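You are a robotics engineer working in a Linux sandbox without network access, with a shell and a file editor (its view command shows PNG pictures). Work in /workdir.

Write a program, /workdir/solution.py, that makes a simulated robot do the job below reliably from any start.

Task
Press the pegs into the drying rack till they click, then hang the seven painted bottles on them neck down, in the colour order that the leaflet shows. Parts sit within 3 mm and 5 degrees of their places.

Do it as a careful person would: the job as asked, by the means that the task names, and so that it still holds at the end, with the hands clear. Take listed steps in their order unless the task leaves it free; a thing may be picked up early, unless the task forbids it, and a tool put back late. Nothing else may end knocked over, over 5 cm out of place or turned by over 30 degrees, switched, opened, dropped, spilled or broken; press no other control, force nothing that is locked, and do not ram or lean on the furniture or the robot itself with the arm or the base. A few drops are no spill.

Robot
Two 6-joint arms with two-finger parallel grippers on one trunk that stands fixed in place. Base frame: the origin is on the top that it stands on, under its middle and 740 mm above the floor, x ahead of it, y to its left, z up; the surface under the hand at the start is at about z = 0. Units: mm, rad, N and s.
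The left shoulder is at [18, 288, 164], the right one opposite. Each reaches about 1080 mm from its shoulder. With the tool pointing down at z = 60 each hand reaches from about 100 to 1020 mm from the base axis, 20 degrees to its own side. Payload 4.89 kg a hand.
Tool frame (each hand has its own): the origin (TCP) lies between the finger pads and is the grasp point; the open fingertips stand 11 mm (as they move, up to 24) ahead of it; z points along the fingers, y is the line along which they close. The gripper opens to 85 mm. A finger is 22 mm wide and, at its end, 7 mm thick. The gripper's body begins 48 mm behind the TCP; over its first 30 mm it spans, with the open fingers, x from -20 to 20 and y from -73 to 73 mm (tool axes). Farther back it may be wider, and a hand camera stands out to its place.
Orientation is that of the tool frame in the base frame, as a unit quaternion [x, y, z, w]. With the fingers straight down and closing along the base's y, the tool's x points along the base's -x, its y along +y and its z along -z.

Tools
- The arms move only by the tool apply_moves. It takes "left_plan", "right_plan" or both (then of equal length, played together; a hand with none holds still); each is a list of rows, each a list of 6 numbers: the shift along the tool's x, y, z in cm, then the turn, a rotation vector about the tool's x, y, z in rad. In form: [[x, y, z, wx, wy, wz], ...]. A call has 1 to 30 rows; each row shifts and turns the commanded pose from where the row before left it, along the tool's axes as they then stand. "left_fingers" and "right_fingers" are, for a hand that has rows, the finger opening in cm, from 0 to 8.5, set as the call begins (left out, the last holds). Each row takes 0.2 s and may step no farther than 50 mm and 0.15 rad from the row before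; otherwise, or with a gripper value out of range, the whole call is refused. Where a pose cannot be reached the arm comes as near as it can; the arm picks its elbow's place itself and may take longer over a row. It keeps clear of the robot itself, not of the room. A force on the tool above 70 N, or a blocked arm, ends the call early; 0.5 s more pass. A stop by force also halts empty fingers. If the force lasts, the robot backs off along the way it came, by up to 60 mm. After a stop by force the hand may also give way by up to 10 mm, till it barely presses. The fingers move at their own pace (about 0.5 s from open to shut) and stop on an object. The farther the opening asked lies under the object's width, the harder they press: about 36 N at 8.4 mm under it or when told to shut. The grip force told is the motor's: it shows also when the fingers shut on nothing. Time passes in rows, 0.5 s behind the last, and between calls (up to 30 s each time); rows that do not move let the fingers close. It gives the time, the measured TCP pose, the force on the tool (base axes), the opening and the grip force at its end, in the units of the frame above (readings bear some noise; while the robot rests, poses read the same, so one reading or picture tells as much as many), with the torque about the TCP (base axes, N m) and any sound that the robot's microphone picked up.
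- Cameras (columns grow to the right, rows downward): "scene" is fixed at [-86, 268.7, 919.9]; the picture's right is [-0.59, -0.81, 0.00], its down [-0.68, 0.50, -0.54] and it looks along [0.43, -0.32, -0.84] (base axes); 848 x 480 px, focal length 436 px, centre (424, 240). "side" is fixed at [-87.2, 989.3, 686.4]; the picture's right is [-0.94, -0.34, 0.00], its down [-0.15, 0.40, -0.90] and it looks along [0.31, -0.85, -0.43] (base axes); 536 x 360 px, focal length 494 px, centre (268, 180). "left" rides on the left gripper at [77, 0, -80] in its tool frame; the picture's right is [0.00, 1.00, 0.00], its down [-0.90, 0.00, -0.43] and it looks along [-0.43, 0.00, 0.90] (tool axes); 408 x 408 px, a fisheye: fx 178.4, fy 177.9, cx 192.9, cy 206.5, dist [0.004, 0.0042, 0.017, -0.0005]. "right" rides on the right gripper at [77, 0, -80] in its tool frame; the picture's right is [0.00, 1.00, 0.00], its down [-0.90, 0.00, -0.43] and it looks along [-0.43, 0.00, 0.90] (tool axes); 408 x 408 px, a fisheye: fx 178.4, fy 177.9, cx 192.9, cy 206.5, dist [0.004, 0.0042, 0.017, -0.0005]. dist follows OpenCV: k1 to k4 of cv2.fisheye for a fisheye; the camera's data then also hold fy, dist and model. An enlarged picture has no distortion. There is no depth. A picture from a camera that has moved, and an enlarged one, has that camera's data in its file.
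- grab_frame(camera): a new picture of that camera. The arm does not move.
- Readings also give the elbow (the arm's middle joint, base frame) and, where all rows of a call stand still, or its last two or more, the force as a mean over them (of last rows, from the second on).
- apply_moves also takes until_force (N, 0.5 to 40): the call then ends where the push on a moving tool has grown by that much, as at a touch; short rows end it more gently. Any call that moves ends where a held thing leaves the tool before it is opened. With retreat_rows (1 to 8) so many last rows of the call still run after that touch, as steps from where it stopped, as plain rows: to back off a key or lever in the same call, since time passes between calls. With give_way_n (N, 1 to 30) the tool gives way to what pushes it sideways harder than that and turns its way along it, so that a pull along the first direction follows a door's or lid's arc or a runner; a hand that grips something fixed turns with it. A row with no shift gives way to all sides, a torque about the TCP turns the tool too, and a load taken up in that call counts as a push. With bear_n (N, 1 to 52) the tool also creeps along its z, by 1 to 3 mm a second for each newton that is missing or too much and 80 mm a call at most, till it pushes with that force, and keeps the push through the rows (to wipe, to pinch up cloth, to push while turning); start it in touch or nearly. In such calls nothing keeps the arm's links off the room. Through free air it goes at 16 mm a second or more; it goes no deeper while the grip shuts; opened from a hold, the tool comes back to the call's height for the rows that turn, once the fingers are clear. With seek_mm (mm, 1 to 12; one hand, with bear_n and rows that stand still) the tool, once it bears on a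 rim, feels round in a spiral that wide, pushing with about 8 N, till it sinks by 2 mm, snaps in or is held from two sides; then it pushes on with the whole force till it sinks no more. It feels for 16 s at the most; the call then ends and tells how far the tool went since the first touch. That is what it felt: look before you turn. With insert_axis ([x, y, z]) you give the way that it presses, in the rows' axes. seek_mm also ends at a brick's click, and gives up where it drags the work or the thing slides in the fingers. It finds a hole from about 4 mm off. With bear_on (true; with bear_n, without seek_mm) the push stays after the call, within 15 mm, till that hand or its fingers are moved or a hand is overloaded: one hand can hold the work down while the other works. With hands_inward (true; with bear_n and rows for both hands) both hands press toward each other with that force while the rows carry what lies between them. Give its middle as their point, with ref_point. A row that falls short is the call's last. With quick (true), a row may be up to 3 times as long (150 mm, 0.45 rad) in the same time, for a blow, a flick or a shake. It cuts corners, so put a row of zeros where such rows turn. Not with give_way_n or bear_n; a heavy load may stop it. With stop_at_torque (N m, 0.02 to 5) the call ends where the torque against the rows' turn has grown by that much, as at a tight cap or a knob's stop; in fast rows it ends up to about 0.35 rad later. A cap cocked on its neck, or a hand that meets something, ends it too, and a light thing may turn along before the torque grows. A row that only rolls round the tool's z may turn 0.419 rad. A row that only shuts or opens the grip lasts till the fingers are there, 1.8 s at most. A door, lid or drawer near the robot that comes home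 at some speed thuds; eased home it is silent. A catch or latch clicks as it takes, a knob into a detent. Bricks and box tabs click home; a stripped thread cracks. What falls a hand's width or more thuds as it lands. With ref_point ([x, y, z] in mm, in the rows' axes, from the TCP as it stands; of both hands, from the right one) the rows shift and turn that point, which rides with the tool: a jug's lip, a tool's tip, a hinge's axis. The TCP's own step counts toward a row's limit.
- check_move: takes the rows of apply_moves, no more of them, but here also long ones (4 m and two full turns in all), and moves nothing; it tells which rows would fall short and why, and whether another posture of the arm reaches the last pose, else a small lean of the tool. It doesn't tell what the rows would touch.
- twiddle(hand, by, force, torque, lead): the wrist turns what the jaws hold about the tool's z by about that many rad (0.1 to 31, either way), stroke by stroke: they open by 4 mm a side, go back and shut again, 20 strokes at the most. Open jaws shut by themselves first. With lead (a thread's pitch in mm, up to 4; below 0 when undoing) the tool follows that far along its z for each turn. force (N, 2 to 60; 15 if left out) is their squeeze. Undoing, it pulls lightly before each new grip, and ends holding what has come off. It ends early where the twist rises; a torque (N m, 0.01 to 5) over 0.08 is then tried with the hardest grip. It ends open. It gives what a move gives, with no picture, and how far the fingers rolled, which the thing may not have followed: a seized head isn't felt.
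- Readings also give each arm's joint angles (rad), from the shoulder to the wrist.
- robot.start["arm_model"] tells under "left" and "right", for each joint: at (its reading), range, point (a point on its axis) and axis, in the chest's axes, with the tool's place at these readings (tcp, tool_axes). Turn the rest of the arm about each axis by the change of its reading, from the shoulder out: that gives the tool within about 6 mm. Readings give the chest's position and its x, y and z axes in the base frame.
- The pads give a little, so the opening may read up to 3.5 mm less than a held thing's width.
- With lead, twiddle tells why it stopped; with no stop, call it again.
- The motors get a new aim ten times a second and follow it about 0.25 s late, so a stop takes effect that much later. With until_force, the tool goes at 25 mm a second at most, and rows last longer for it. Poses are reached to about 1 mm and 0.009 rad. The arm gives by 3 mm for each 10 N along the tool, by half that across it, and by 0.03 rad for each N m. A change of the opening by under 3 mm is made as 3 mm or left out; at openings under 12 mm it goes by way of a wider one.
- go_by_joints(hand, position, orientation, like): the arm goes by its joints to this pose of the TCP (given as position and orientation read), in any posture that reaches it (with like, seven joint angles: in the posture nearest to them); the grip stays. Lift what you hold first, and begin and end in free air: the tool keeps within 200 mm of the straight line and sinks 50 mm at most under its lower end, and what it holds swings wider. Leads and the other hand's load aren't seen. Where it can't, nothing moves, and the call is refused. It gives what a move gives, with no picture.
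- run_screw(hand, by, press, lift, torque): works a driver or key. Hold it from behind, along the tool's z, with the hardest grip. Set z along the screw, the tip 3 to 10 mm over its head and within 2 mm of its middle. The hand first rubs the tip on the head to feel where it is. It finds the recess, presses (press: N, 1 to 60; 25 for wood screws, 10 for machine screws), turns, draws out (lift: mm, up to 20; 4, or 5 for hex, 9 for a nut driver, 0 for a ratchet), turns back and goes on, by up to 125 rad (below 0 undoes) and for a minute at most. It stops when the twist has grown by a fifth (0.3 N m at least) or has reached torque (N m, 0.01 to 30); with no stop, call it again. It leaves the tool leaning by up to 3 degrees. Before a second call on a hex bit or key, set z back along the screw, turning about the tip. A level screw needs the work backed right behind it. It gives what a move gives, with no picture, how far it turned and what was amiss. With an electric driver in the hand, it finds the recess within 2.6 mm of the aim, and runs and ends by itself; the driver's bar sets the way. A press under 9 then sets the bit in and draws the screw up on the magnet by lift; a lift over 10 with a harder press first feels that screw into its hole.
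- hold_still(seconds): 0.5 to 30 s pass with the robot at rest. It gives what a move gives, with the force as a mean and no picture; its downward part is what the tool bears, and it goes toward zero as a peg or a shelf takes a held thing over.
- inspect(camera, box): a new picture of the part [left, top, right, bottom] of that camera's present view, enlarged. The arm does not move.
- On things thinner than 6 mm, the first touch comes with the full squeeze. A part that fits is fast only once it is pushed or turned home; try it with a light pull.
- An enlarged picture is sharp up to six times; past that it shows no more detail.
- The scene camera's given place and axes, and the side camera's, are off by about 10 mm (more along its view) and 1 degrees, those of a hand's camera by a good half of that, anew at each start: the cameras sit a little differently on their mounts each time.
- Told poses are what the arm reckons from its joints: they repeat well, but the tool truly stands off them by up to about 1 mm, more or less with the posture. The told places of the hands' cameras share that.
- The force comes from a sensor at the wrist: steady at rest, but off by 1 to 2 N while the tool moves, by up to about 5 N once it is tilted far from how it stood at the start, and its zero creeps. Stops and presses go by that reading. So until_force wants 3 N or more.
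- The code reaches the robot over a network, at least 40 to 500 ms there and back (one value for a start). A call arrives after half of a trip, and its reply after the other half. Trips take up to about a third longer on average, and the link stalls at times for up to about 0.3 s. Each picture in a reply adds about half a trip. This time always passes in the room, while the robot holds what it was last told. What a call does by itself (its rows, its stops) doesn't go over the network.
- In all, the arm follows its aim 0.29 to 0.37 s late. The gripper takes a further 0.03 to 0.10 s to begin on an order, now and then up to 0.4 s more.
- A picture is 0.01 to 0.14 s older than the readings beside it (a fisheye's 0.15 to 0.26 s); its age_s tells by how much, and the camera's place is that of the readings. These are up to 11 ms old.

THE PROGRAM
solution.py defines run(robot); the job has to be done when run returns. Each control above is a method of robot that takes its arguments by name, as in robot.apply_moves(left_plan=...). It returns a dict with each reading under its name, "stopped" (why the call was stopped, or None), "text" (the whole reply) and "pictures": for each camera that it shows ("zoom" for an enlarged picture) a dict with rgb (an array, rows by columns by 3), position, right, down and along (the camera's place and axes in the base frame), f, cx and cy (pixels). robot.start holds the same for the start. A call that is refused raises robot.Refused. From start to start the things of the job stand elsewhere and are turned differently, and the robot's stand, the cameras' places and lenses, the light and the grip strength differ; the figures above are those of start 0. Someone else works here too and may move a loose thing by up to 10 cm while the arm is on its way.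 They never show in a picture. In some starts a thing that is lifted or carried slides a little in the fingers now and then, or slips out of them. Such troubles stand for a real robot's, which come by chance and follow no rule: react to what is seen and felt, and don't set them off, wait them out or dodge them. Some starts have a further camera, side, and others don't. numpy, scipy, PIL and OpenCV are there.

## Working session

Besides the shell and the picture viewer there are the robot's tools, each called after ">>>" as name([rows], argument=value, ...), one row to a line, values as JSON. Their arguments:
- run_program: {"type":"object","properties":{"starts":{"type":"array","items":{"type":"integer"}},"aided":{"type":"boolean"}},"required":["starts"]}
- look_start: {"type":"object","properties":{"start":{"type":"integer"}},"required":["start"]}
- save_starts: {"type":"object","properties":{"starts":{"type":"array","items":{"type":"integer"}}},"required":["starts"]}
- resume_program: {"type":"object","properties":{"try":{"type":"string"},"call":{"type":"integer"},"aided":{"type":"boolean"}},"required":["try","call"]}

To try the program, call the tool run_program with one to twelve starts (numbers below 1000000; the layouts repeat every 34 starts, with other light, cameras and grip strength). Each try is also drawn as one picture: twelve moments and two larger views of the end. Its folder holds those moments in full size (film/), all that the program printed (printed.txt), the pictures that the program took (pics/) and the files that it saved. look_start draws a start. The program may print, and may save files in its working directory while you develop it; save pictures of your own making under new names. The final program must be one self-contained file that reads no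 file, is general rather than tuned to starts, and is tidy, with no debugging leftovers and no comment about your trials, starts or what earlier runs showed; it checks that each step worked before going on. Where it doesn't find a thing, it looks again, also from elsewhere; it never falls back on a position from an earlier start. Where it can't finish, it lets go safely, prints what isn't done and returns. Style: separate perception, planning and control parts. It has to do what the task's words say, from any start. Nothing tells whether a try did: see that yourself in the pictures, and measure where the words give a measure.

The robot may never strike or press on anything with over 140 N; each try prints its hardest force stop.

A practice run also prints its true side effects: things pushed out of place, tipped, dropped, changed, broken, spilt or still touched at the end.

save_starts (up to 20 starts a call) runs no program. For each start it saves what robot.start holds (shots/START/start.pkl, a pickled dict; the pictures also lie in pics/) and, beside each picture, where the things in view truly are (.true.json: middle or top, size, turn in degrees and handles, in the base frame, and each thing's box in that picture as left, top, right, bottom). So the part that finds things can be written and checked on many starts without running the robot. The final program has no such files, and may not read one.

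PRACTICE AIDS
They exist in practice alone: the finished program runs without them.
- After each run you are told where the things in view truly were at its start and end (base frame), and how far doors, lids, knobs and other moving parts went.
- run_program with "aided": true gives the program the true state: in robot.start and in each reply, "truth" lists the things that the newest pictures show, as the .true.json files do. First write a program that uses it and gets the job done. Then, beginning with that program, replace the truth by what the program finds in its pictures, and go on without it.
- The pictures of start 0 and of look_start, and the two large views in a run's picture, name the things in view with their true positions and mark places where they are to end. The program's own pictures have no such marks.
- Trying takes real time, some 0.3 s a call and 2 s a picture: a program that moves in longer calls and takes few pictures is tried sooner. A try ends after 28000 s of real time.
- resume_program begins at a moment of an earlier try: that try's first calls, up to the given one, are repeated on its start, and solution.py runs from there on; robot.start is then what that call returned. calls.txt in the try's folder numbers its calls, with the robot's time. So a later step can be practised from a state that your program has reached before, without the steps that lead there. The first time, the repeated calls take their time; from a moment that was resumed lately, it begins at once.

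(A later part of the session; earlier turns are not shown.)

```bash
cd /workdir; cat src/d1_plan.py 
```

```text
# ======================================================================================
# Planning: the arms' kinematics and bulk, the room, and ways through it
# ======================================================================================

class Arm:
    """Kinematics of one arm. A joint vector holds its six moving joints; arrays of them work too. Pans is the range
    that its first joint is kept to, and failed lists the postures in which a step has not worked."""

    MOVING = [0, 1, 3, 4, 5, 6]

    def __init__(self, model, chest):
        points, axes = np.array(model["point"]), np.array(model["axis"])
        self.base = points[0] + chest
        self.sense = np.sign(axes[0][2])
        self.limits = np.array(model["range"])[self.MOVING]
        inward = self.sense * axes[1]
        self.offsets = (points[[1, 3, 5]] - points[0]) @ inward
        self.pans, self.failed = tuple(self.limits[0]), []
        self.upper = norm(np.cross(points[3] - points[1], inward))
        self.fore = norm(np.cross(points[4] - points[3], inward))
        self.wrist = abs(dot(points[6] - points[5], axes[5]))
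        self.hand = abs(dot(model["tcp"] - points[5], axes[6]))

    def skeleton(self, q):
        """The shoulder's axis, the elbow and wrist in the arm's plane, the wrist link's way, and the tool's pose."""
        q = np.asarray(q, float)
        ahead = heading(self.sense * q[..., 0])
        inward = self.sense * np.cross(Z, ahead)

        def leaning(angle):
            return np.sin(angle)[..., None] * ahead + np.cos(angle)[..., None] * Z

        pitch = q[..., 1] + q[..., 2] - q[..., 3]
        elbow = self.base + self.upper * leaning(q[..., 1])
        wrist = elbow + self.fore * leaning(q[..., 1] + q[..., 2])
        link = leaning(pitch + np.pi / 2)
        z = -leaning(pitch) * np.sin(q[..., 4:5]) + inward * np.cos(q[..., 4:5])
        x = -link * np.cos(q[..., 5:6]) - self.sense * np.cross(z, link) * np.sin(q[..., 5:6])
        tcp = wrist + self.offsets[2] * inward + self.wrist * link + self.hand * z
        return inward, elbow, wrist, link, pose_of(tcp, x, z)

    def pose(self, q):
        return self.skeleton(q)[-1]

    def joints(self, pose):
        """The elbow-up joint angles for a pose of the tool, with NaN where it is out of reach."""
        x, z = pose[..., :3, 0], pose[..., :3, 2]
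        centre = pose[..., :3, 3] - self.hand * z - self.base
        with np.errstate(invalid="ignore"):
            pan = np.arctan2(centre[..., 1], centre[..., 0])
            pan = pan - self.sense * np.arcsin(self.offsets[2] / norm(centre[..., :2]))
            ahead = heading(pan)
            bend = np.arccos(np.clip(self.sense * dot(z, np.cross(Z, ahead)), -1, 1))
            pitch = np.arctan2(-dot(z, ahead), -z[..., 2])
            link = np.cos(pitch)[..., None] * ahead - np.sin(pitch)[..., None] * Z
            wrist = centre - self.wrist * link
            out, up = dot(wrist, ahead), wrist[..., 2]
            elbow = np.arccos((out ** 2 + up ** 2 - self.upper ** 2 - self.fore ** 2) / (2 * self.upper * self.fore))
            lift = np.arctan2(out, up) - np.arctan2(self.fore * np.sin(elbow), self.upper + self.fore * np.cos(elbow))
            roll = np.arctan2(-self.sense * dot(x, np.cross(z, link)), -dot(x, link))
            q = np.stack([self.sense * pan, lift, elbow, lift + elbow - pitch, bend, roll], -1)
            middle = self.limits.mean(1)
            return (q - middle + np.pi) % (2 * np.pi) - np.pi + middle

    def ease(self, q):
        """How far (rad, roughly) a posture is from joint limits and singular postures; below 0 it is of no use."""
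        q = np.asarray(q, float)
        out = (self.upper * np.sin(q[..., 1]) + self.fore * np.sin(q[..., 1] + q[..., 2])
               + self.wrist * np.cos(q[..., 1] + q[..., 2] - q[..., 3]))
        limits = np.minimum(q - self.limits[:, 0], self.limits[:, 1] - q).min(-1) - 0.06
        worst = np.min([limits, q[..., 2] - 0.3, q[..., 4] - 0.3, np.pi - 0.3 - q[..., 4], (out - 90) / 150], 0)
        return np.where((q[..., 0] >= self.pans[0]) & (q[..., 0] <= self.pans[1]), np.nan_to_num(worst, nan=-1.0), -1.0)


MOUNT, UPPER, FORE, WRIST, BODY, FINGER, LOAD = range(7)


def fingertip_reach(gap):
    """How far the fingertips stand ahead of the TCP at that opening."""
    return min(24.0, np.sqrt(57.2 ** 2 - (gap / 2 - 4.5) ** 2) - 32)


def hand_balls(gap, load=None):
    """Balls (x, y, z, radius, group) in the tool's frame that stand for the gripper and what it holds."""
    tip, half = fingertip_reach(gap), gap / 2
    balls = [(0, 0, z, 42, BODY) for z in (-125, -155, -185, -215, -245, -268)]
    balls += [(84, 0, -102, 21, BODY), (55, 0, -117, 11, BODY), (-42, 0, -99, 21, BODY), (-42, 0, -116, 21, BODY)]
    for side in (-1, 1):
        balls += [(0, side * 11, -68, 21, BODY), (0, side * 22, -88, 25, BODY)]
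        knuckle, heel = np.array([half + 20, tip - 56]), np.array([54 + gap / 9, -64 - gap / 4])
        for share in (0, 0.5, 1):
            y, z = knuckle + share * (heel - knuckle)
            balls += [(x, side * y, z, 13, BODY) for x in (-8, 8)]
        balls += [(x, side * (half + 7), tip - 47, 9, BODY) for x in (-7, 7)]
        balls += [(x, side * (half + 3.5), tip - 3.5, 3.6, FINGER) for x in (-7.5, 0, 7.5)]
        balls += [(x, side * (half + 6.5), tip - back, 6.6, FINGER) for x in (-5, 5) for back in (12, 22, 32)]
    if load is not None:
        for height in np.linspace(6, load.shape.length - 6, 9):
            balls.append((*load.point(height), max(load.shape.radius_at(height) + 1, 8), LOAD))
    return np.array(balls, float)


class Bulk:
    """One arm with its hand as a set of balls."""

    FOOT = 4

    def __init__(self, arm, gap, load=None):
        self.arm, self.gap, self.hand = arm, gap, hand_balls(gap, load)
        shoulder, elbow, wrist = arm.offsets
        # Each row: share of the upper arm, of the forearm, mm inward, along the wrist link, up, ahead, radius, group.
        links = [(0, 0, 0, 0, up, 0, radius, MOUNT) for up, radius in ((-150, 78), (-100, 63), (-50, 63), (5, 66))]
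        links += [(0, 0, inward, 0, 0, 0, 62, MOUNT) for inward in np.linspace(50, shoulder + 12, 5)]
        links += [(0, 0, inward, 0, -28, ahead, 44, MOUNT) for inward in shoulder + np.array([-70, -35, -5, 25])
                  for ahead in (-32, 32)]
        links += [(share, 0, shoulder, 0, 0, 0, 58 if share < 0.2 else 51, UPPER) for share in np.linspace(0.1, 0.9, 9)]
        links += [(1, 0, inward, 0, 0, 0, 65, UPPER) for inward in np.linspace(elbow + 15, shoulder + 15, 4)]
        links += [(1, share, elbow, 0, 0, 0, 56 if share < 0.2 else 44, FORE) for share in np.linspace(0.1, 0.9, 9)]
        links += [(1, 1, inward, 0, 0, 0, 46, FORE) for inward in np.linspace(elbow - 20, wrist - 45, 4)]
        links += [(1, 1, wrist, along, 0, 0, 46, WRIST) for along in (-22, 15, 52)]
        self.links = np.array(links, float)
        self.radius = np.r_[self.links[:, 6], self.hand[:, 3]]
        self.group = np.r_[self.links[:, 7], self.hand[:, 4]].astype(int)

    def centres(self, q):
        """The balls' middles, as an array of postures by balls by 3."""
        inward, elbow, wrist, link, pose = self.arm.skeleton(np.atleast_2d(q))
        ways = np.stack([elbow - self.arm.base, wrist - elbow, inward, link, np.broadcast_to(Z, link.shape),
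                         self.arm.sense * np.cross(inward, Z)], 1)
        hand = self.hand[:, :3] @ pose[:, :3, :3].transpose(0, 2, 1) + pose[:, None, :3, 3]
        return np.concatenate([self.arm.base + self.links[:, :6] @ ways, hand], 1)

    def balls(self, q):
        """The balls (x, y, z, radius, group) in one posture."""
        return np.c_[self.centres(q)[0], self.radius, self.group]

    def gap_to(self, q, balls):
        """How near the moving part of the arm comes to these balls in that posture."""
        return ball_gaps(self.centres(q)[0, self.FOOT:], self.radius[self.FOOT:], balls[:, :3], balls[:, 3]).min()


def ball_gaps(centres, radius, others, other_radius):
    """For each ball of the first set, the gap to the nearest ball of the second."""
    squares = dot(centres, centres)[..., None] + dot(others, others)[..., None, :]
    squares = squares - 2 * centres @ np.swapaxes(others, -1, -2)
    return (np.sqrt(np.maximum(squares, 0)) - other_radius).min(-1) - radius


def corner_distance(excess):
    """Signed distance to a box-like solid, from how far a point lies beyond each pair of its faces."""
    return norm(np.maximum(excess, 0)) + np.minimum(excess.max(-1), 0)


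def box_distance(points, pose, half):
    return corner_distance(np.abs((points - pose[:3, 3]) @ pose[:3, :3]) - half)


def part_distance(points, part):
    offset = points - part.foot
    height = offset @ part.axis
    aside = np.sqrt(np.maximum(dot(offset, offset) - height ** 2, 0)) - part.shape.radius_at(height)
    return corner_distance(np.stack([aside, np.abs(height - part.shape.length / 2) - part.shape.length / 2], -1))


TRUNK = np.array([(0, 0, 25, 55), (0, 0, 75, 50), (25, 0, 100, 36), (-60, 0, 105, 52)]
                 + [(62, y, 100, 20) for y in (-15, 0, 15)]
                 + [(-0.31 * up, 0, 110 + up, min(30 + up / 20, 42)) for up in range(0, 800, 35)], float)
CLUTTER_TOP, BOTTLE_TOP = 105.0, 150.0


@dataclass
class Room:
    """What an arm has to keep off besides the table: parts, boxes (pose, half size) and the other arm's balls.
    Caution is a further margin from the robot itself."""

    parts: list
    boxes: list
    other: np.ndarray = None
    floor: float = 0.0
    caution: float = 0.0

    def without(self, *parts):
        return replace(self, parts=[part for part in self.parts if part not in parts])

    def distance(self, points):
        distance = points[..., 2] - self.floor
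        for pose, half in self.boxes:
            distance = np.minimum(distance, box_distance(points, pose, half))
        for part in self.parts:
            near = norm(points - part.middle) < 200
            distance[near] = np.minimum(distance[near], part_distance(points[near], part))
        return distance


# The room that each group of balls is to have around it: in passing, and on the straight last stretch to a part.
PASSING = np.array([3.0, 25, 25, 25, 22, 22, 20])
WORKING = np.array([2.0, 12, 12, 12, 4, 0.5, -1e3])


def ball_slack(bulk, centres, room, margins, target=None):
    """How many mm each ball has to spare beyond its margin; below 0 it is too near to something.

    The target is a part that the fingers may touch, but not the rest of the hand."""
    radius, group = bulk.radius, bulk.group
    spare = room.distance(centres) - radius - margins[group]
    spare[:, group == MOUNT] = 1e3
    shoulder = np.flatnonzero(group == MOUNT)[Bulk.FOOT:]
    spare[:, shoulder] = Room(room.parts, []).distance(centres[:, shoulder]) - radius[shoulder] - margins[MOUNT]

    def limit(chosen, gaps):
        spare[:, chosen] = np.minimum(spare[:, chosen], gaps)

    def keep_apart(chosen, others, other_radius):
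        limit(chosen, ball_gaps(centres[:, chosen], radius[chosen], others, other_radius) - room.caution)

    high = (group > UPPER) & (group < BODY) if margins is WORKING else group > UPPER
    limit(high, centres[:, high, 2] - radius[high] - (CLUTTER_TOP if margins is WORKING else BOTTLE_TOP))
    if target is not None:
        body = group == BODY
        limit(body, part_distance(centres[:, body], target) - radius[body] + 1)
    inner, fore, outer = group <= UPPER, group == FORE, (group >= WRIST) & (margins[group] > 0)
    keep_apart(outer, centres[:, inner], radius[inner] + 26)
    keep_apart((group >= BODY) & (radius < 40), centres[:, fore], radius[fore] + 10)
    keep_apart((group > MOUNT) & (margins[group] > 0), TRUNK[:, :3], TRUNK[:, 3] + 12)
    keep_apart(outer, centres[0, :Bulk.FOOT] * [1, -1, 1], radius[:Bulk.FOOT] + 42)
    if room.other is not None:
        of_links = room.other[:, 4] < BODY
        keep_apart((group > MOUNT) & (group < BODY), room.other[:, :3], room.other[:, 3] + 42)
        keep_apart((group >= BODY) & (margins[group] > 0), room.other[:, :3],
                   room.other[:, 3] + np.where(of_links, 42, margins[BODY] + 2))
    return spare


def slack(bulk, q, room, margins, target=None):
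    """For each posture, the least that any ball has to spare; a posture of no use gets far less than 0."""
    q = np.atleast_2d(q)
    usable = bulk.arm.ease(q) >= 0
    spare = np.full(len(q), -1e3)
    if usable.any():
        spare[usable] = ball_slack(bulk, bulk.centres(q[usable]), room, margins, target).min(1)
    return spare


def free_pans(bulk, q, parts):
    """How far an arm may pan each way from this posture before its low shoulder comes too near to a part."""
    shoulder, ends = np.flatnonzero(bulk.group == MOUNT)[Bulk.FOOT:], []
    for limit in bulk.arm.limits[0]:
        postures = np.tile(q, (150, 1))
        postures[:, 0] = np.linspace(q[0], limit, 150)
        gaps = (Room(parts, []).distance(bulk.centres(postures)[:, shoulder]) - bulk.radius[shoulder]).min(1)
        blocked = np.r_[gaps[1:] < min(PASSING[MOUNT], gaps[0] - 0.2), True]
        ends.append(postures[np.argmax(blocked), 0] + 0.005 * np.sign(limit))
    return tuple(ends)


def in_shoulders_way(part, arms):
    """Whether a part stands where an arm's low shoulder swings."""
    return not part.lying and any(norm((part.middle - arm.base)[:2]) < 240 for arm in arms.values())


JOINT_REACH = np.array([700.0, 700, 550, 380, 330, 130])


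def travel(a, b):
    """Roughly how far, in mm, the hand moves between two postures."""
    return norm((np.asarray(b) - a) * JOINT_REACH)


def find_way(bulk, start, goal, room, singular_too=False):
    """Postures from start to goal such that the straight joint moves between them are free, or None."""
    arm, random = bulk.arm, np.random.default_rng(0)
    end_centres = bulk.centres([start, goal])
    end_lack = np.minimum(ball_slack(bulk, end_centres, room, PASSING) - 1, 0)
    least_ease = -np.inf if singular_too else min(arm.ease(start), arm.ease(goal), 0) - 0.01

    def free(a, b):
        q = np.linspace(a, b, int(travel(a, b) / 25) + 2)
        if arm.ease(q).min() < least_ease:
            return False
        for offset in range(min(3, len(q))):
            centres = bulk.centres(q[offset::3])
            # A ball that is tight for room at an end of the way may stay so while it is near that end.
            nearness = np.clip(2 - norm(centres[:, None] - end_centres) / 70, 0, 1)
            if (ball_slack(bulk, centres, room, PASSING) < (end_lack * nearness).min(1)).any():
                return False
        return True

    def shortened(way):
        for _ in range(2):
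            dense = np.concatenate([np.linspace(a, b, 4)[:-1] for a, b in zip(way, way[1:])] + [way[-1:]])
            way, at = [dense[0]], 0
            while at < len(dense) - 1:
                at = next(i for i in range(len(dense) - 1, at, -1) if i == at + 1 or free(dense[at], dense[i]))
                way.append(dense[at])
            way = way[::-1]
        return way

    def rising(q):
        ways = [[np.array(q)]]
        for above in arm.joints(np.array([shifted(arm.pose(q), up * Z) for up in (60, 120, 180)])):
            if arm.ease(above) < 0 or not free(ways[-1][-1], above):
                break
            ways.append(ways[-1] + [above])
        return ways

    if free(start, goal):
        return [start, goal]
    trees = rising(start), rising(goal)
    for attempt in range(500):
        grown, other = trees[attempt % 2], trees[1 - attempt % 2]
        sample = start + random.random() * (goal - start) + random.normal(0, 0.25 + attempt / 500, 6)
        sample = np.clip(sample, arm.limits[:, 0] + 0.1, arm.limits[:, 1] - 0.1)
        branch = min(grown, key=lambda way: travel(way[-1], sample))
        sample = branch[-1] + (sample - branch[-1]) * min(1, 400 / travel(branch[-1], sample))
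        if free(branch[-1], sample):
            grown.append(branch + [sample])
            meeting = min(other, key=lambda way: travel(way[-1], sample))
            if free(sample, meeting[-1]):
                way = grown[-1] + meeting[::-1]
                return shortened(way[::-1] if attempt % 2 else way)
    return None


def parking_postures(roll):
    """Postures with the hand high up and pointing down, in which an arm may wait. The last one turns the shoulder away
    from the table."""
    ahead = [(pan, -0.3, elbow) for pan in (-0.9, -0.5, -0.2, 0.05, 0.5, 1.0) for elbow in (1.65, 1.2)]
    return np.array([(pan, lift, elbow, lift + elbow, np.pi / 2, roll) for pan, lift, elbow in ahead + [(1.5, -0.6, 1.5)]])


def sight_poses(mount, target, distances, leans, bearings=8, rolls=12):
    """Tool poses whose camera has the target a little above its picture's middle, clear of the fingers.

    A lean is the angle between the line of sight and straight down."""
    sights = np.array([(distance, lean, bearing, roll) for distance in distances for lean in leans
                       for bearing in np.arange(bearings if lean else 1) * 2 * np.pi / bearings
                       for roll in np.arange(rolls) * 2 * np.pi / rolls])
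    distance, lean, bearing, roll = sights.T
    line = np.sin(lean)[:, None] * heading(bearing) - np.cos(lean)[:, None] * Z
    cameras = pose_of(target - distance[:, None] * line, heading(roll), line)
    return cameras @ pose_from_vector([0, 0, 0, -0.2, 0, 0]) @ np.linalg.inv(mount), line
```

```bash
cd /workdir; cat src/d2_grips.py src/d3_choice.py src/e_control.py
```

```text
# ======================================================================================
# Planning: grips, and how the hands get at a part and pass it on
# ======================================================================================

@dataclass(frozen=True)
class Grip:
    """A way to hold a part: the part in the tool's frame, the height at which the pads meet it, and a cost."""

    load: Part
    height: float
    cost: float

    @property
    def width(self):
        return 2 * self.load.shape.radius_at(self.height)


def grips(shape, height, depth, tilts, cost=0.0):
    """Grips with that height of the part so far ahead of the TCP. A tilt is the angle from the tool's z to the
    part's axis; each further one costs more."""
    made = []
    for rank, tilt in enumerate(np.radians(tilts)):
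        for side in (1, -1)[:2 if abs(np.sin(tilt)) > 0.01 else 1]:
            axis = np.array([side * np.sin(tilt), 0, np.cos(tilt)])
            made.append(Grip(Part(shape, depth * Z - height * axis, axis), height, cost + 250 * rank))
    return made


def end_grips(shape):
    """Grips at the top of a peg or the neck of a bottle."""
    if shape in PEGS:
        return grips(shape, shape.length - 22, 2, (180, 165, 150, 135))
    return grips(shape, shape.length - 9, 12 if shape is MINI else 8, (180, 165, 150, 135))


def slanting_grips(shape):
    """Grips at a bottle's base that serve, at a pinch, both to pick it up where it lies and to hang it."""
    return grips(shape, 16, 8, (50,), 900)


def side_grips(shape):
    """Grips for a part that lies; most leave the end free by which it is mounted."""
    if shape in PEGS:
        return grips(shape, 45, 19.5, (90,))
    return (grips(shape, 0.46 * shape.length, 7, (110, 90, 130, 78))
            + grips(shape, shape.length - 10, 12, (110, 90, 130), 400) + grips(shape, shape.length - 10, 19, (90,), 900)
            + slanting_grips(shape))


def mounting_grips(shape):
    """Grips with which a part is put into the rack or on its peg."""
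    return end_grips(shape) if shape in PEGS else grips(shape, 16, 5, (0, 15, 30)) + slanting_grips(shape)


def picking_grips(part):
    if part.lying:
        return side_grips(part.shape)
    return end_grips(part.shape) if part.axis[2] > 0 else mounting_grips(part.shape)


def holding_poses(load, foot, axis, count):
    """Tool poses, spread around the axis, that have the load there. The first one closes level. Takes arrays too."""
    level = np.cross(Z, axis)
    level = unit(np.where(norm(level)[..., None] < 0.05, Y - axis[..., 1:2] * axis, level))
    turns = (np.arange(count) * 2 * np.pi / count).reshape((count,) + (1,) * np.ndim(axis))
    frames = pose_of(foot, np.cos(turns) * level + np.sin(turns) * np.cross(axis, level), axis)
    return frames @ np.linalg.inv(pose_of(load.foot, Y, load.axis))


def nearest_holding_pose(pose, load, part):
    """The tool pose that has the load where the part is, turned as little as can be from the given pose."""
    turn = Rotation.align_vectors(part.axis, pose[:3, :3] @ load.axis)[0].as_matrix() @ pose[:3, :3]
    return pose_of(part.foot - turn @ load.foot, turn[:, 0], turn[:, 2])


def backed_off(pose, distance):
    return shifted(pose, -distance * pose[..., :3, 2])


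def slack_along(bulk, stops, room, target=None):
    """The slack of straight moves, given as an array of stops by moves of tool poses, and the postures at the stops."""
    q = bulk.arm.joints(np.array(stops))
    spare = np.where((bulk.arm.ease(q) >= 0).all(0) & (np.abs(np.diff(q, axis=0)) < 0.6).all((0, 2)), 1e3, -1e3)
    for postures in q:
        free = spare >= 0
        spare[free] = np.minimum(spare[free], slack(bulk, postures[free], room, WORKING, target))
    return spare, q


def strain(arm, q):
    """A cost for nearness to joint limits, to singular postures and to those that have failed."""
    return 1500 * np.maximum(0.35 - arm.ease(q), 0) + sum(1500 * np.exp(-(travel(q, bad) / 130) ** 2) for bad in arm.failed)


@dataclass
class Reach:
    """How a hand gets at a place: its pose there, the lift that takes the part away, and the arm's postures when
    backed off empty and when raised laden."""

    hand: str
    grip: Grip
    opening: float
    pose: np.ndarray
    lift: np.ndarray
    clear: np.ndarray
    raised: np.ndarray
    cost: float


BACK_OFF, CARRY_HEIGHT = 75.0, 220.0


def lift_for(part, arm, room):
    """The move that lifts a part to the carrying height. For one that lies close to the trunk or to the arm's own foot
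    it slants away from there, where there is room."""
    lift = (CARRY_HEIGHT - min(part.foot[2], part.end[2])) * Z
    away = min(part.middle * [1, 1, 0], (part.middle - arm.base) * [1, 1, 0], key=norm)
    slanted = lift + 0.25 * lift[2] * unit(away)
    swept = part.point(np.linspace(0, part.shape.length, 6)) + np.linspace(0.2, 1, 9)[:, None, None] * slanted
    return slanted if part.lying and norm(away) < 190 and room.distance(swept).min() > part.shape.radius + 4 else lift


def reaches(hand, arm, part, choices, plays, room):
    """The free reaches for a part with these grips. A play tells how far each finger stands off the part; the
    first one that has room is used."""
    found, lift = [], lift_for(part, arm, room)
    if part.lying:
        room = replace(room, floor=min(part.foot[2], part.end[2]) - part.shape.radius)
    for grip in choices:
        poses = holding_poses(grip.load, part.foot, part.axis, 36 if part.lying else 24)
        poses = poses[(poses[:, 2, 2] < -0.5) & (np.abs(poses[:, 2, 1]) < 0.55)]
        spare, up = slack_along(Bulk(arm, grip.width, grip.load),
                                [shifted(poses, share * lift) for share in (0, 0.15, 0.4, 0.7, 1)], room)
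        poses, up = poses[spare >= 0], up[:, spare >= 0]
        for rank, (one, two) in enumerate(plays):
            aside = shifted(poses, poses[:, :3, 1] * (one - two) / 2)
            opening = grip.width + one + two
            spare, back = slack_along(Bulk(arm, opening), [backed_off(aside, share * BACK_OFF) for share in (0, 0.2, 0.5, 1)],
                                      room, part)
            cost = (grip.cost + 120 * rank + 45 * np.maximum(8 - spare, 0) + strain(arm, np.r_[up, back]).max(0)
                    + 900 * np.abs(poses[:, 2, 1]) * part.lying)
            found += [Reach(hand, grip, opening, aside[i], lift, back[-1, i], up[-1, i], cost[i])
                      for i in np.flatnonzero(spare >= 0)]
            poses, up = poses[spare < 3], up[:, spare < 3]
    return found


def plays_for(part):
    """How far the two fingers may stand off a loose part as they come, the best first."""
    if part.shape in PEGS:
        return (9, 9), (5, 5)
    return ((15, 15), (9, 9), (5, 5)) + (((7, 1), (1, 7)) if part.lying else ())


MOUNTING_PLAYS = ((4, 4),)
PASSING_PLAY = 9.0


PRESS_HOVER = 30.0


def press_postures(arm, peg, roll, room):
    """Costs and postures from which the shut fingertips come straight down on a peg; roll is the tool's present x."""
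    turns = np.arctan2(roll[1], roll[0]) + np.arange(12) * np.pi / 6
    for lean in (0.0, 0.15):
        downs = np.array([np.sin(lean) * heading(turn) - np.cos(lean) * Z for turn in turns[::2 if lean else 12]])
        poses = backed_off(pose_of(peg.end, heading(turns)[:, None], downs).reshape(-1, 4, 4), fingertip_reach(0))
        spare, q = slack_along(Bulk(arm, 0), [backed_off(poses, PRESS_HOVER), backed_off(poses, -15)], room)
        if (spare >= 0).any():
            return [(5000 * lean + strain(arm, q[0, i]), q[0, i]) for i in np.flatnonzero(spare >= 0)]
    return []


@dataclass
class Meeting:
    """Postures for passing a part on: the giver's and the taker's, each at the part and backed off from it."""

    giving: np.ndarray
    leaving: np.ndarray
    taking: np.ndarray
    clear: np.ndarray


def sphere_points(count):
    index = np.arange(count) + 0.5
    height = 1 - 2 * index / count
    return heading(2.39996 * index) * np.sqrt(1 - height ** 2)[:, None] + height[:, None] * Z


def meetings(giver, load, taker, grip, near, room):
    """Yields meetings of two hands, the handiest first. Giver and taker are their bulks; near holds a posture for
    each that it comes from or goes on to."""
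    middles = np.array(list(itertools.product((300, 380, 460), (-240, -120, 0, 120, 240), (330, 400, 480))), float)
    middles, axes = (a.reshape(-1, 3) for a in np.broadcast_arrays(middles[:, None], sphere_points(90)))
    feet = middles - axes * load.shape.length / 2
    costs, poses = [], []
    for bulk, held, posture in zip((giver, taker), (load, grip.load), near):
        poses.append(holding_poses(held, feet, axes, 12))
        q = bulk.arm.joints(poses[-1])
        high = backed_off(poses[-1], bulk.arm.hand + 40)[..., 2, 3] > 200
        cost = 0.5 * travel(posture, q) + 2 * strain(bulk.arm, q) + 0.7 * middles[:, 2]
        costs.append(np.where(high & (bulk.arm.ease(q) > 0.05), cost, np.inf))
    total, emptied = costs[0].min(0) + costs[1].min(0), Bulk(giver.arm, giver.gap + PASSING_PLAY)
    for index in np.argsort(total)[:min(150, np.isfinite(total).sum())]:
        part = Part(load.shape, feet[index], axes[index])
        ways = np.array([[backed_off(one[:, index], share * BACK_OFF) for share in (0, 0.5, 1)] for one in poses])
        giving, taking = giver.arm.joints(ways[0]), taker.arm.joints(ways[1])
        free = [np.isfinite(cost[:, index]) & np.all([slack(bulk, stop, room, PASSING) >= 0 for stop in q[::2]], 0)
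                for cost, bulk, q in zip(costs, (giver, taker), (giving, taking))]
        for i in sorted(np.flatnonzero(free[0]), key=lambda i: costs[0][i, index])[:4 if free[1].any() else 0]:
            spare, _ = slack_along(taker, ways[1], replace(room, other=emptied.balls(giving[0, i])), part)
            cost = np.where(free[1] & (spare >= 0), costs[1][:, index] + 40 * np.maximum(8 - spare, 0), np.inf)
            k = np.argmin(cost)
            if np.isfinite(cost[k]):
                beside = replace(room, other=taker.balls(taking[0, k]))
                if slack_along(emptied, ways[0][:, [i]], beside)[0][0] >= 0:
                    yield Meeting(giving[0, i], giving[-1, i], taking[0, k], taking[-1, k])
                    break


@dataclass
class Errand:
    """How a loose part gets to its place in the rack: the reach that takes it and the one that mounts it."""

    part: Part
    pick: Reach
    mount: Reach


def choose_errand(goal, parts, arms, postures, room, caution):
    """The handiest errand that brings one of these parts to the goal, or None. The caution holds for picking it up."""

    def options(part, choices, plays, room):
        best = {}
        for hand in HANDS:
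            for reach in reaches(hand, arms[hand], part, choices, plays, room.without(part)):
                reach.cost += 0.15 * travel(postures[hand], reach.clear)
                best[hand, reach.grip] = min(reach, best.get((hand, reach.grip), reach), key=lambda one: one.cost)
        return best.values()

    emptied = room.without(*[part for part in parts if overlap(part, goal)])
    mounts, errands, hopeless = options(goal, mounting_grips(goal.shape), MOUNTING_PLAYS, emptied), [], set()
    for part in parts if mounts else []:
        picks = options(part, picking_grips(part), plays_for(part), replace(room, caution=caution))
        for pick, mount in itertools.product(picks, mounts):
            direct = np.allclose(pick.grip.load.foot, mount.grip.load.foot)
            if direct == (pick.hand == mount.hand) and (direct or abs(pick.grip.height - mount.grip.height) > 25):
                errands.append(Errand(part, pick, mount))
    for errand in sorted(errands, key=lambda one: (not in_shoulders_way(one.part, arms), one.pick.cost + one.mount.cost)):
        pick, mount = errand.pick, errand.mount
        if pick.hand == mount.hand:
            return errand
        kind = (pick.hand, *pick.grip.load.foot.round(), *mount.grip.load.foot.round())
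        if kind not in hopeless:
            giver = Bulk(arms[pick.hand], pick.grip.width, pick.grip.load)
            taker = Bulk(arms[mount.hand], mount.grip.width + 2 * PASSING_PLAY)
            if next(meetings(giver, pick.grip.load, taker, mount.grip, (pick.raised, mount.raised), room), None):
                return errand
            hopeless.add(kind)
    return None


# ======================================================================================
# Control: moves, grips and pictures
# ======================================================================================

class Dropped(Trouble):
    """What a hand held has left it."""


class Blocked(Trouble):
    """An arm finds no way to where it is wanted."""

    weight = 1


class Moved(Trouble):
    """Something is not where it was seen before."""


class Lacking(Moved):
    """A wanted part is not found, or no hand can get at it."""

    weight = 8


def other_hand(hand):
    return HANDS[1 - HANDS.index(hand)]


def eased_shares(length):
    """Shares of a move that is so many full rows long, reached row by row with a soft start and end."""
    count = 1
    while True:
        index = np.arange(count)
        speed = np.minimum(np.minimum(0.35 * (index + 1), 0.09 * (count - index) ** 1.7), 1)
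        if speed.sum() >= length:
            return np.cumsum(speed) / speed.sum()
        count += 1


class Rig:
    """The robot's controls in terms of poses and postures, with the newest readings."""

    ROW_SHIFT, ROW_TURN, ROW_JOINT, MOST_ROWS = 44.0, 0.135, 0.16, 30

    def __init__(self, robot):
        self.robot, self.state = robot, robot.start
        chest = np.array(self.state["chest position"])
        self.arms = {hand: Arm(self.state["arm_model"][hand], chest) for hand in HANDS}
        self.aim = {hand: self.pose(hand) for hand in HANDS}
        self.load = {hand: None for hand in HANDS}
        self.trims = {hand: Trim() for hand in HANDS}
        self.lens = {hand: View(self.state["pictures"][hand], hand, Trim(), NO_BALLS) for hand in HANDS}
        self.told_mount = {hand: np.linalg.inv(self.pose(hand)) @ self.lens[hand].told for hand in HANDS}

    def pose(self, hand):
        pose = np.eye(4)
        pose[:3, :3] = Rotation.from_quat(self.state[hand + "_orientation"]).as_matrix()
        pose[:3, 3] = self.state[hand + "_position"]
        return pose

    def height_over(self, hand, pose):
        return self.pose(hand)[2, 3] - pose[2, 3]

    def joints(self, hand):
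        return np.array(self.state[hand + "_joint angles"])[Arm.MOVING]

    def gap(self, hand):
        return self.state[hand + "_finger_gap"]

    def force(self, hand):
        return np.array(self.state.get(hand + "_mean force", self.state[hand + "_wrist_force"]))

    def mount(self, hand):
        """The pose of the hand's camera in its tool frame."""
        return self.told_mount[hand] @ self.trims[hand].mount

    def bulk(self, hand):
        return Bulk(self.arms[hand], np.clip(self.gap(hand), 0, 85), self.load[hand])

    def balls(self, hand):
        return self.bulk(hand).balls(self.joints(hand))

    def held(self, hand):
        """The hand's load where it is in the room."""
        return self.load[hand].moved(self.pose(hand))

    def rows(self, hand, poses):
        poses = [self.aim[hand]] + list(poses)
        return [(step_between(a, b) * [0.1, 0.1, 0.1, 1, 1, 1]).tolist() for a, b in zip(poses, poses[1:])]

    def play(self, hand, poses, gap=None, **options):
        """One call through these poses. Returns why it stopped early, or None."""
        if gap is not None:
            options[hand + "_fingers"] = float(np.clip(gap, 0, 85)) / 10
        try:
            self.state = self.robot.apply_moves(**{hand + "_plan": self.rows(hand, poses)}, **options)
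        except self.robot.Refused as refusal:
            raise Blocked(f"a move was refused: {refusal}") from None
        stopped = self.state["stopped"]
        self.aim[hand] = self.pose(hand) if stopped else poses[-1]
        return stopped

    def run_along(self, hand, pose_at, length, rest, gap=None):
        """Play a move, given as a function of its share done, that is so many full rows long. After rows of rest the
        arm has settled, and its next move is reckoned from where it is measured to be."""
        pieces = int(length / (self.MOST_ROWS - 8 - rest)) + 1
        for piece in range(pieces):
            poses = [pose_at((piece + share) / pieces) for share in eased_shares(length / pieces)]
            stopped = self.play(hand, poses + poses[-1:] * (rest if piece == pieces - 1 else 0), gap)
            if stopped:
                return stopped
        if rest:
            self.aim[hand] = self.pose(hand)
        return None

    def would_reach(self, hand, way):
        """Ask the robot whether it would go through these postures without falling short."""
        done = np.r_[0, np.cumsum(travel(way[:-1], way[1:]) + 1e-6)]
        shares = np.linspace(0, done[-1], self.MOST_ROWS + 1)[1:]
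        poses = self.arms[hand].pose(np.stack([np.interp(shares, done, joint) for joint in np.transpose(way)], 1))
        try:
            return "fall short" not in self.robot.check_move(**{hand + "_plan": self.rows(hand, poses)})["text"]
        except self.robot.Refused:
            return False

    def follow(self, hand, way, gap=None, pace=1.0):
        """Go through these postures. Returns why it stopped early, or None."""
        arm = self.arms[hand]
        dense = np.concatenate([np.linspace(a, b, 40)[1:] for a, b in zip(way, way[1:])])
        dense = np.r_[[way[0]], dense]
        poses = arm.pose(dense)
        turns = Rotation.from_matrix(poses[:-1, :3, :3].transpose(0, 2, 1) @ poses[1:, :3, :3]).magnitude()
        effort = np.max([norm(np.diff(poses[:, :3, 3], axis=0)) / self.ROW_SHIFT, turns / self.ROW_TURN,
                         np.abs(np.diff(dense, axis=0)).max(1) / self.ROW_JOINT], 0) / pace + 1e-9
        done = np.r_[0, np.cumsum(effort)]

        def pose_at(share):
            return arm.pose([np.interp(share * done[-1], done, joint) for joint in dense.T])

        return self.run_along(hand, pose_at, done[-1], 1, gap)

    def slide(self, hand, goal, speed=120.0, gap=None, rest=1):
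        """Go straight to a pose, at most so many mm a second. Returns why it stopped early, or None."""
        start = self.aim[hand]
        step = step_between(start, goal)
        length = max(norm(step[:3]) / min(0.2 * speed, self.ROW_SHIFT), norm(step[3:]) / (0.7 * self.ROW_TURN))
        return self.run_along(hand, lambda share: start @ pose_from_vector(share * step), length, rest, gap)

    def feel(self, hand, goal, force, step=4.0):
        """Go slowly and straight toward a pose till the push has grown by that force. Returns why it stopped, or None."""
        start = self.aim[hand]
        way = step_between(start, goal)
        count = int(np.clip(np.ceil(norm(way[:3]) / step), 1, self.MOST_ROWS))
        return self.play(hand, [start @ pose_from_vector(way * (i + 1) / count) for i in range(count)], until_force=force)

    def press(self, hand, force, seconds):
        """Push along the fingers with that force. Tells whether something was heard to snap in."""
        self.play(hand, [self.aim[hand]] * round(seconds / 0.2), bear_n=force)
        self.aim[hand] = backed_off(self.pose(hand), -0.3 * norm(self.force(hand)))
        return any(sound in self.state["text"].partition("heard")[2] for sound in ("snap", "click"))

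    def weigh(self, hand):
        """The force with which the resting tool is pulled down."""
        self.play(hand, [self.aim[hand]] * 3)
        return -self.force(hand)[2]

    def set_gap(self, hand, gap):
        self.play(hand, [self.aim[hand]] * 3, gap)
        return self.gap(hand)

    def swing(self, hand, q):
        """Go to a posture by the joints, which may pass singular postures."""
        pose = self.arms[hand].pose(q)
        self.state = self.robot.go_by_joints(hand=hand, position=pose[:3, 3].tolist(), like=np.insert(q, 2, 0).tolist(),
                                             orientation=Rotation.from_matrix(pose[:3, :3]).as_quat().tolist())
        self.aim[hand] = self.pose(hand)

    def view_of(self, picture, camera):
        balls = np.concatenate([self.balls(hand) for hand in HANDS])
        return View(picture, camera, self.trims[camera], np.r_[balls[balls[:, 4] != LOAD, :4], TRUNK])

    def picture(self, camera):
        return self.view_of(self.robot.grab_frame(camera=camera)["pictures"][camera], camera)

    def close_up(self, hand, points, border=10.0):
        """An enlarged picture by a hand's camera that holds these points and so many mm around them."""
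        lens, camera = self.lens[hand], self.pose(hand) @ self.mount(hand)
        points = np.atleast_2d(points)
        pixels = lens.project(points, camera)
        pad = (border * lens.focal[0] / norm(points - camera[:3, 3]))[:, None]
        low, high = (pixels - pad).min(0), (pixels + pad).max(0)
        middle, half = np.clip((low + high) / 2, 50, lens.size - 50), np.clip((high - low) / 2, 22, 125)
        box = np.r_[np.maximum(middle - half, 0), np.minimum(middle + half, lens.size)].round().astype(int).tolist()
        return self.view_of(self.robot.inspect(camera=hand, box=box)["pictures"]["zoom"], hand)
```

```bash
cd /workdir; cat src/f_mover.py src/g_scout.py
```

```text
class Mover:
    """Takes the arms through the room, one at a time; the other one makes way where it has to."""

    def __init__(self, rig, bench):
        self.rig, self.bench = rig, bench

    def room(self, hand=None):
        """The room as it is known now; for a hand, with the other arm where it stands."""
        return Room(self.bench.parts, self.bench.obstacles(), hand and self.rig.balls(other_hand(hand)))

    def limit_pans(self):
        """Keep the shoulders off the parts that stand near them."""
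        for hand, arm in self.rig.arms.items():
            arm.pans = free_pans(self.rig.bulk(hand), self.rig.joints(hand), self.bench.parts)

    def guard_shoulders(self):
        """While it is not known where the parts are, keep the shoulders from swinging any farther over the table."""
        for hand, arm in self.rig.arms.items():
            arm.pans = (max(min(self.rig.joints(hand)[0], 0) - 0.02, arm.pans[0]), arm.pans[1])

    def check(self, stopped=None):
        for holder, load in self.rig.load.items():
            if load is not None and self.rig.gap(holder) < 4:
                self.rig.load[holder] = None
                raise Dropped(f"the {load} has left the {holder} hand")
        if stopped:
            raise Moved(f"a move was stopped: {stopped}")

    def travel(self, hand, goal, later=(), gap=None):
        """Go to a posture if there is a free way to it and on through the later ones, and tell whether there was."""
        rig = self.rig
        for caution in (0, 25):
            way = find_way(rig.bulk(hand), rig.joints(hand), goal, replace(self.room(hand), caution=caution))
            if way is None:
                return False
            if rig.would_reach(hand, np.array([*way, *later])):
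                break
        else:
            return False
        self.check(rig.follow(hand, way, gap, pace=1.0 if rig.load[hand] is None else 0.8))
        miss = step_between(rig.pose(hand), rig.arms[hand].pose(goal))
        if norm(miss[:3]) > 8 or norm(miss[3:]) > 0.04:
            rig.arms[hand].failed.append(goal)
            raise Blocked(f"the {hand} arm fell short of its goal")
        return True

    def make_way(self, hand, balls, anyway):
        """Park an arm if it stands in the way of these balls."""
        rig, bulk = self.rig, self.rig.bulk(hand)
        if bulk.gap_to(rig.joints(hand), balls) > 55 and not anyway:
            return
        places = parking_postures(np.clip(rig.joints(hand)[5], -2, 2))
        places = places[slack(bulk, places, self.room(hand), PASSING) >= 0]
        worth = np.interp([bulk.gap_to(q, balls) for q in places], (-200, 45, 120), (-10000, 0, 700))
        for q in places[np.argsort(travel(rig.joints(hand), places) - worth)]:
            if travel(rig.joints(hand), q) < 10 or self.travel(hand, q):
                return

    def go(self, hand, goal, later=(), gap=None, load=None):
        """Go to a posture. The other arm also makes way for the later postures, in which the hand may get that load."""
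        rig, other = self.rig, other_hand(hand)
        bulk = Bulk(rig.arms[hand], max(gap or 0, rig.bulk(hand).gap), load or rig.load[hand])
        passed = np.concatenate([rig.bulk(hand).balls(q) for q in np.linspace(rig.joints(hand), goal, 6)[2:]])
        working = np.concatenate([bulk.balls(q) for q in (goal, *later)])
        for anyway in (False, True):
            self.make_way(other, np.r_[passed, working], anyway)
            if rig.bulk(other).gap_to(rig.joints(other), working) > 10 and self.travel(hand, goal, later, gap):
                return
        rig.arms[hand].failed.append(goal)
        raise Blocked(f"there is no free way for the {hand} arm")

    def rise(self, hand, height):
        """Lift the hand straight up to that height, or as near to it as the arm reaches."""
        rig = self.rig
        start = rig.aim[hand]
        poses = [shifted(start, up * Z) for up in np.linspace(height - start[2, 3], 0, 8, endpoint=False) if up > 0]
        for pose in poses:
            if rig.arms[hand].ease(rig.arms[hand].joints(pose)) >= 0:
                return self.check(rig.slide(hand, pose, 200, rest=0))

    def unfold(self, hand):
        """Bring an arm that stands in a posture of another kind into the elbow-up one."""
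        rig = self.rig
        for goal in parking_postures(0.0)[[7, 9, 11]]:
            if rig.arms[hand].ease(rig.joints(hand)) >= 0:
                return
            way = find_way(rig.bulk(hand), rig.joints(hand), goal, self.room(hand), singular_too=True) or []
            try:
                for a, b in zip(way, way[1:]):
                    for q in np.linspace(a, b, int(travel(a, b) / 350) + 2)[1:]:
                        rig.swing(hand, q)
            except rig.robot.Refused:
                continue

    def look_from(self, hands, target, distances, leans, merit=None):
        """Aim the camera of one of these hands at the target, from where the merit of the sight less the way there
        is highest. The merit is a function of the tool poses and the lines of sight. Returns the hand, or None."""
        rig, options = self.rig, []
        for hand in hands:
            poses, lines = sight_poses(rig.mount(hand), target, distances, leans)
            q = rig.arms[hand].joints(poses)
            worth = -travel(rig.joints(hand), q) + (0 if merit is None else merit(poses, lines))
            worth += 400 * np.minimum(rig.arms[hand].ease(q), 0.25)
            options += [(worth[i], hand, q[i]) for i in np.flatnonzero((rig.arms[hand].ease(q) >= 0) & np.isfinite(worth))]
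        room, bulks, failures = self.room(), {hand: rig.bulk(hand) for hand in hands}, 0
        for _, hand, q in sorted(options, key=lambda option: -option[0]):
            balls = bulks[hand].balls(q)
            eye = (rig.arms[hand].pose(q) @ rig.mount(hand))[:3, 3]
            if slack(bulks[hand], q, room, PASSING)[0] < 0 or hidden(eye, target, balls[balls[:, 4] < BODY]):
                continue
            try:
                self.go(hand, q)
                return hand
            except Blocked:
                failures += 1
                if failures > 2:
                    break
        return None


class Scout:
    """Takes the cameras about, and keeps the bench true to what they see."""

    SPOTS = (("left", 130), ("left", 400), ("right", -130), ("right", -400), ("right", -660), ("left", -130))
    SHIFTS = ((0, 0, 0), (-80, 130, 0), (50, -110, 0))

    def __init__(self, rig, mover, bench):
        self.rig, self.mover, self.bench = rig, mover, bench
        self.shifts = itertools.cycle(self.SHIFTS)

    def overview(self):
        """Pictures of the whole table from above, each part of it from two or three standpoints, and from other ones
        than the last time."""
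        views, shift = [], next(self.shifts)
        for hand, y in self.SPOTS:
            spot = np.array([330.0, y, 0]) + shift
            if self.mover.look_from([hand], spot, (460, 540), (0, 0.25, 0.5, 0.75), lambda poses, lines: -4000 * lines[:, 2]):
                views += [self.rig.close_up(hand, spot + [dx, dy, 0], 165) for dx in (-130, 130) for dy in (-115, 115)]
        return views

    def overviews(self, first=None):
        """Yields the given overview, and then a few fresh ones for as long as they are asked for."""
        yield first or self.overview()
        for _ in self.SHIFTS[1:]:
            yield self.overview()

    def look_around(self, hands, points, border, count, distances, leans, earlier=(), side=None):
        """Pictures of these points from standpoints as unlike each other, and the earlier views', as can be; if a side
        is given, from that side."""
        middle, views = np.mean(points, 0), []

        def novelty(poses, lines):
            known = [*earlier, *views]
            turned = np.min([angle_between(poses[:, :3, 1], view.pose[:3, 0]) for view in known] or [0], 0)
            apart = np.min([angle_between(lines, middle - view.eye) for view in known] or [0], 0)
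            worth = 900 * np.minimum(turned, 1.5) + 1500 * np.minimum(apart, 0.6)
            return worth if side is None else np.where(lines @ side < -0.55, worth, -np.inf)

        for _ in range(count):
            hand = self.mover.look_from(hands, middle, distances, leans, novelty)
            if hand:
                views.append(self.rig.close_up(hand, points, border))
        return views

    def free_room(self, parts=()):
        """The room that loose parts cannot be in: the fixtures, the robot's feet, and these parts."""
        feet = [(pose_of(arm.base * [1, 1, 0], X, Z), np.array([60, 60, 200])) for arm in self.rig.arms.values()]
        return Room([*parts, *self.bench.mounted], [*self.bench.fixtures(), *feet])

    def survey(self):
        """Find the rack, the holder and the leaflet, trim the cameras, and find the loose parts."""
        bench, mover, views = self.bench, self.mover, []
        mover.guard_shoulders()
        for hand in HANDS:
            mover.unfold(hand)
        for fresh in self.overviews():
            views += fresh
            bench.rack = find_rack(views) if views else None
            if bench.rack is not None:
                break
        else:
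            raise Trouble("the rack is not found")
        bench.loose = [guess for guess in bottle_guesses(fresh, self.free_room()) if not guess.lying]
        mover.limit_pans()
        self.trim_cameras(views)
        for views in self.overviews(fresh):
            slots = find_holder(views, self.free_room())
            pegs = [] if slots is None else standing_pegs(views, slots)
            plan = find_plan(views, part_balls(pegs))
            if plan is not None and len(pegs) >= len(HOLES) - 1:
                break
        else:
            raise Trouble("the leaflet or the pegs' holder is not found")
        bench.slots, bench.plan = slots, plan
        bench.loose += pegs
        self.search(views)

    def trim_cameras(self, overview):
        """Find each hand camera's true mount and its tint, and the rack's exact pose, from pictures of its holes."""
        bench, views = self.bench, {hand: [] for hand in HANDS}
        overview = [view for view in overview if view.shows(place(bench.rack, HOLES)).sum() >= 3]
        wanting = dict.fromkeys(HANDS, 5)
        for _ in range(3):
            for hand, count in wanting.items():
                views[hand] += self.look_around([hand], place(bench.rack, HOLES), 22, count, (250, 320, 390), (0, 0.4, 0.7), views[hand])
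            bench.rack, agreeing = calibrate(views["left"] + views["right"] + overview, bench.rack, self.rig.trims)
            wanting = {hand: 2 for hand in HANDS if agreeing[hand] < 4 or not views[hand]}
            if not wanting:
                break
        else:
            raise Trouble("a camera gets too few good sights of the rack")
        for hand in HANDS:
            self.rig.trims[hand].tint = rack_tint(views[hand], bench.rack)

    def read_leaflet(self, views=()):
        """Read the colour order; where these views do not show it all, from near by."""
        bench, close = self.bench, []
        for _ in range(4):
            order = read_plan(views, bench.plan, part_balls(bench.parts))
            if all(order):
                bench.order = order
                return
            discs = place(bench.plan, PLAN_SCALE * HOLES)
            close += self.look_around(HANDS, discs, 130, 2, (330, 400), (0.2, 0.4, 0.65), close, bench.plan[:3, 2])
            plan, views = find_plan(close, part_balls(bench.parts)), close
            bench.plan = bench.plan if plan is None else plan
        raise Trouble("the leaflet's colour order cannot be read")

    def search(self, views=None):
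        """Find the loose parts afresh, looking again from elsewhere while some are missing."""
        bench, bottles = self.bench, []
        if views is None:
            self.mover.guard_shoulders()
        for views in self.overviews(views):
            pegs = self.loose_pegs(views)
            fresh = [self.second_look(views, bottle) for bottle in find_bottles(views, self.free_room(pegs))]
            bottles = fresh + [old for old in bottles if not any(overlap(old, new) for new in fresh) and not is_gone(views, old)]
            wanted = Counter(shape for shape, _ in bench.wanted().elements())
            bench.loose = [part for shape, count in wanted.items()
                           for part in [part for part in pegs + bottles if part.shape is shape][:count]]
            if not all(bench.order):
                self.read_leaflet(views)
            if bench.missing() and len(bench.loose) == wanted.total():
                self.read_leaflet()
            if not bench.missing():
                break
        self.mover.limit_pans()

    def loose_pegs(self, views):
        """The pegs in the holder and, if they are too few, those that lie about."""
        bench = self.bench
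        wanted = Counter(shape for shape, _ in bench.wanted().elements() if shape in PEGS)
        pegs = standing_pegs(views, bench.slots) if wanted else []
        if len(pegs) < wanted.total():
            lacking = wanted - Counter(peg.shape for peg in pegs)
            fallen = fallen_pegs(views, lacking, bench.rack, self.free_room(pegs))
            pegs += [self.second_look(views, peg) for peg in fallen[:lacking.total()]]
        return pegs

    def second_look(self, views, part):
        """A part that only one standpoint shows is looked at from another, to tell how high it rests."""
        points = part.point(np.linspace(0, part.shape.length, 5))
        views = views_of(views, points)
        if sum(view.shows(points).mean() for view in views) > 1.7:
            return part
        views += self.look_around(HANDS, points, part.shape.radius + 20, 1, (330, 420, 520), (0, 0.3, 0.6), views)
        return settle(views, part, [])[0]

    def confirm(self, hand, part):
        """Where a loose part is seen to be from close by; it and its neighbours have to be still in their places."""
        rig, bench = self.rig, self.bench
        wide = rig.picture(hand)
        for bottle in bench.loose:
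            if bottle.shape in BOTTLES and norm(bottle.middle - part.middle) < 220 and is_gone([wide], bottle, bench.parts):
                raise Moved(f"the {bottle} is no longer in its place")
        view = rig.close_up(hand, [part.foot, part.end], part.shape.radius + 15)
        seen, fit = refit([view], part, 1.5 if part.shape in PEGS else 3, bench.parts)
        if fit.clarity < 0.5:
            raise Moved(f"the {part} is not seen in its place")
        return seen

    def measure_load(self, hand, helper=None):
        """See how the load lies in the fingers, with the hand's own camera and that of a helper."""
        rig, part = self.rig, self.rig.held(hand)
        views = [rig.close_up(one, [part.foot, part.end], part.shape.radius + 15) for one in (hand, helper) if one]
        seen, fit = fit_load(views, part, rig.pose(hand))
        if fit.clarity > 0.45:
            rig.load[hand] = seen.moved(np.linalg.inv(rig.pose(hand)))

    def sight_place(self, hand, index):
        """How far a laden hand's camera sees a hole of the rack, or the peg in it, off its known place."""
        rig, bench = self.rig, self.bench
        hole, peg, others = bench.hole(index), bench.pegs.get(index), [*bench.parts, rig.held(hand)]
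        view = rig.close_up(hand, [hole, peg.end] if peg else hole, 25)
        if peg:
            fit = refit([view], peg, 1.5, others, rise=0.3, lean=0.001)[1]
        else:
            fit = fit_outline([view], lambda move, eye: ring(place(move, hole), Z, HOLE_RADIUS, 32), pose_of(hole, X, Z),
                              [2, 2, 0, 0, 0, 0], part_balls(others))
        if fit.clarity < 0.35 and fit.seen > 0.7:
            rig.arms[hand].failed.append(rig.joints(hand))
            raise Moved(f"the {peg or 'hole'} is not seen in its place")
        top = peg.end if peg else hole
        return (place(fit.move, top) - top) * [1, 1, 0] * (fit.clarity > 0.55 and fit.seen > 0.45)

    def look_at_rack(self):
        """Pictures of the rack and what is on it from three sides, by which its pose is brought up to date."""
        bench, hands = self.bench, [hand for hand in HANDS if self.rig.load[hand] is None]
        for border in (35, 130):
            corners = place(bench.rack, np.r_[HOLES, HOLES + 150 * Z])
            views = self.look_around(hands, corners, border, 3, (340, 420, 500), (0.3, 0.55, 0.8))
            move = rack_move(views, bench.rack, bench.mounted)
            if move is not None:
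                bench.move_rack(move)
                break
        return views

    def hanging_at(self, views, index):
        """The bottle that these views show on that peg, or None."""
        bench = self.bench
        others = [bottle for place_index, bottle in bench.bottles.items() if place_index != index]
        seen, fit = refit(views, bench.hung_bottle(index), 2, others, rise=1.5, lean=0.015)
        return seen if fit.clarity > 0.5 else None
```

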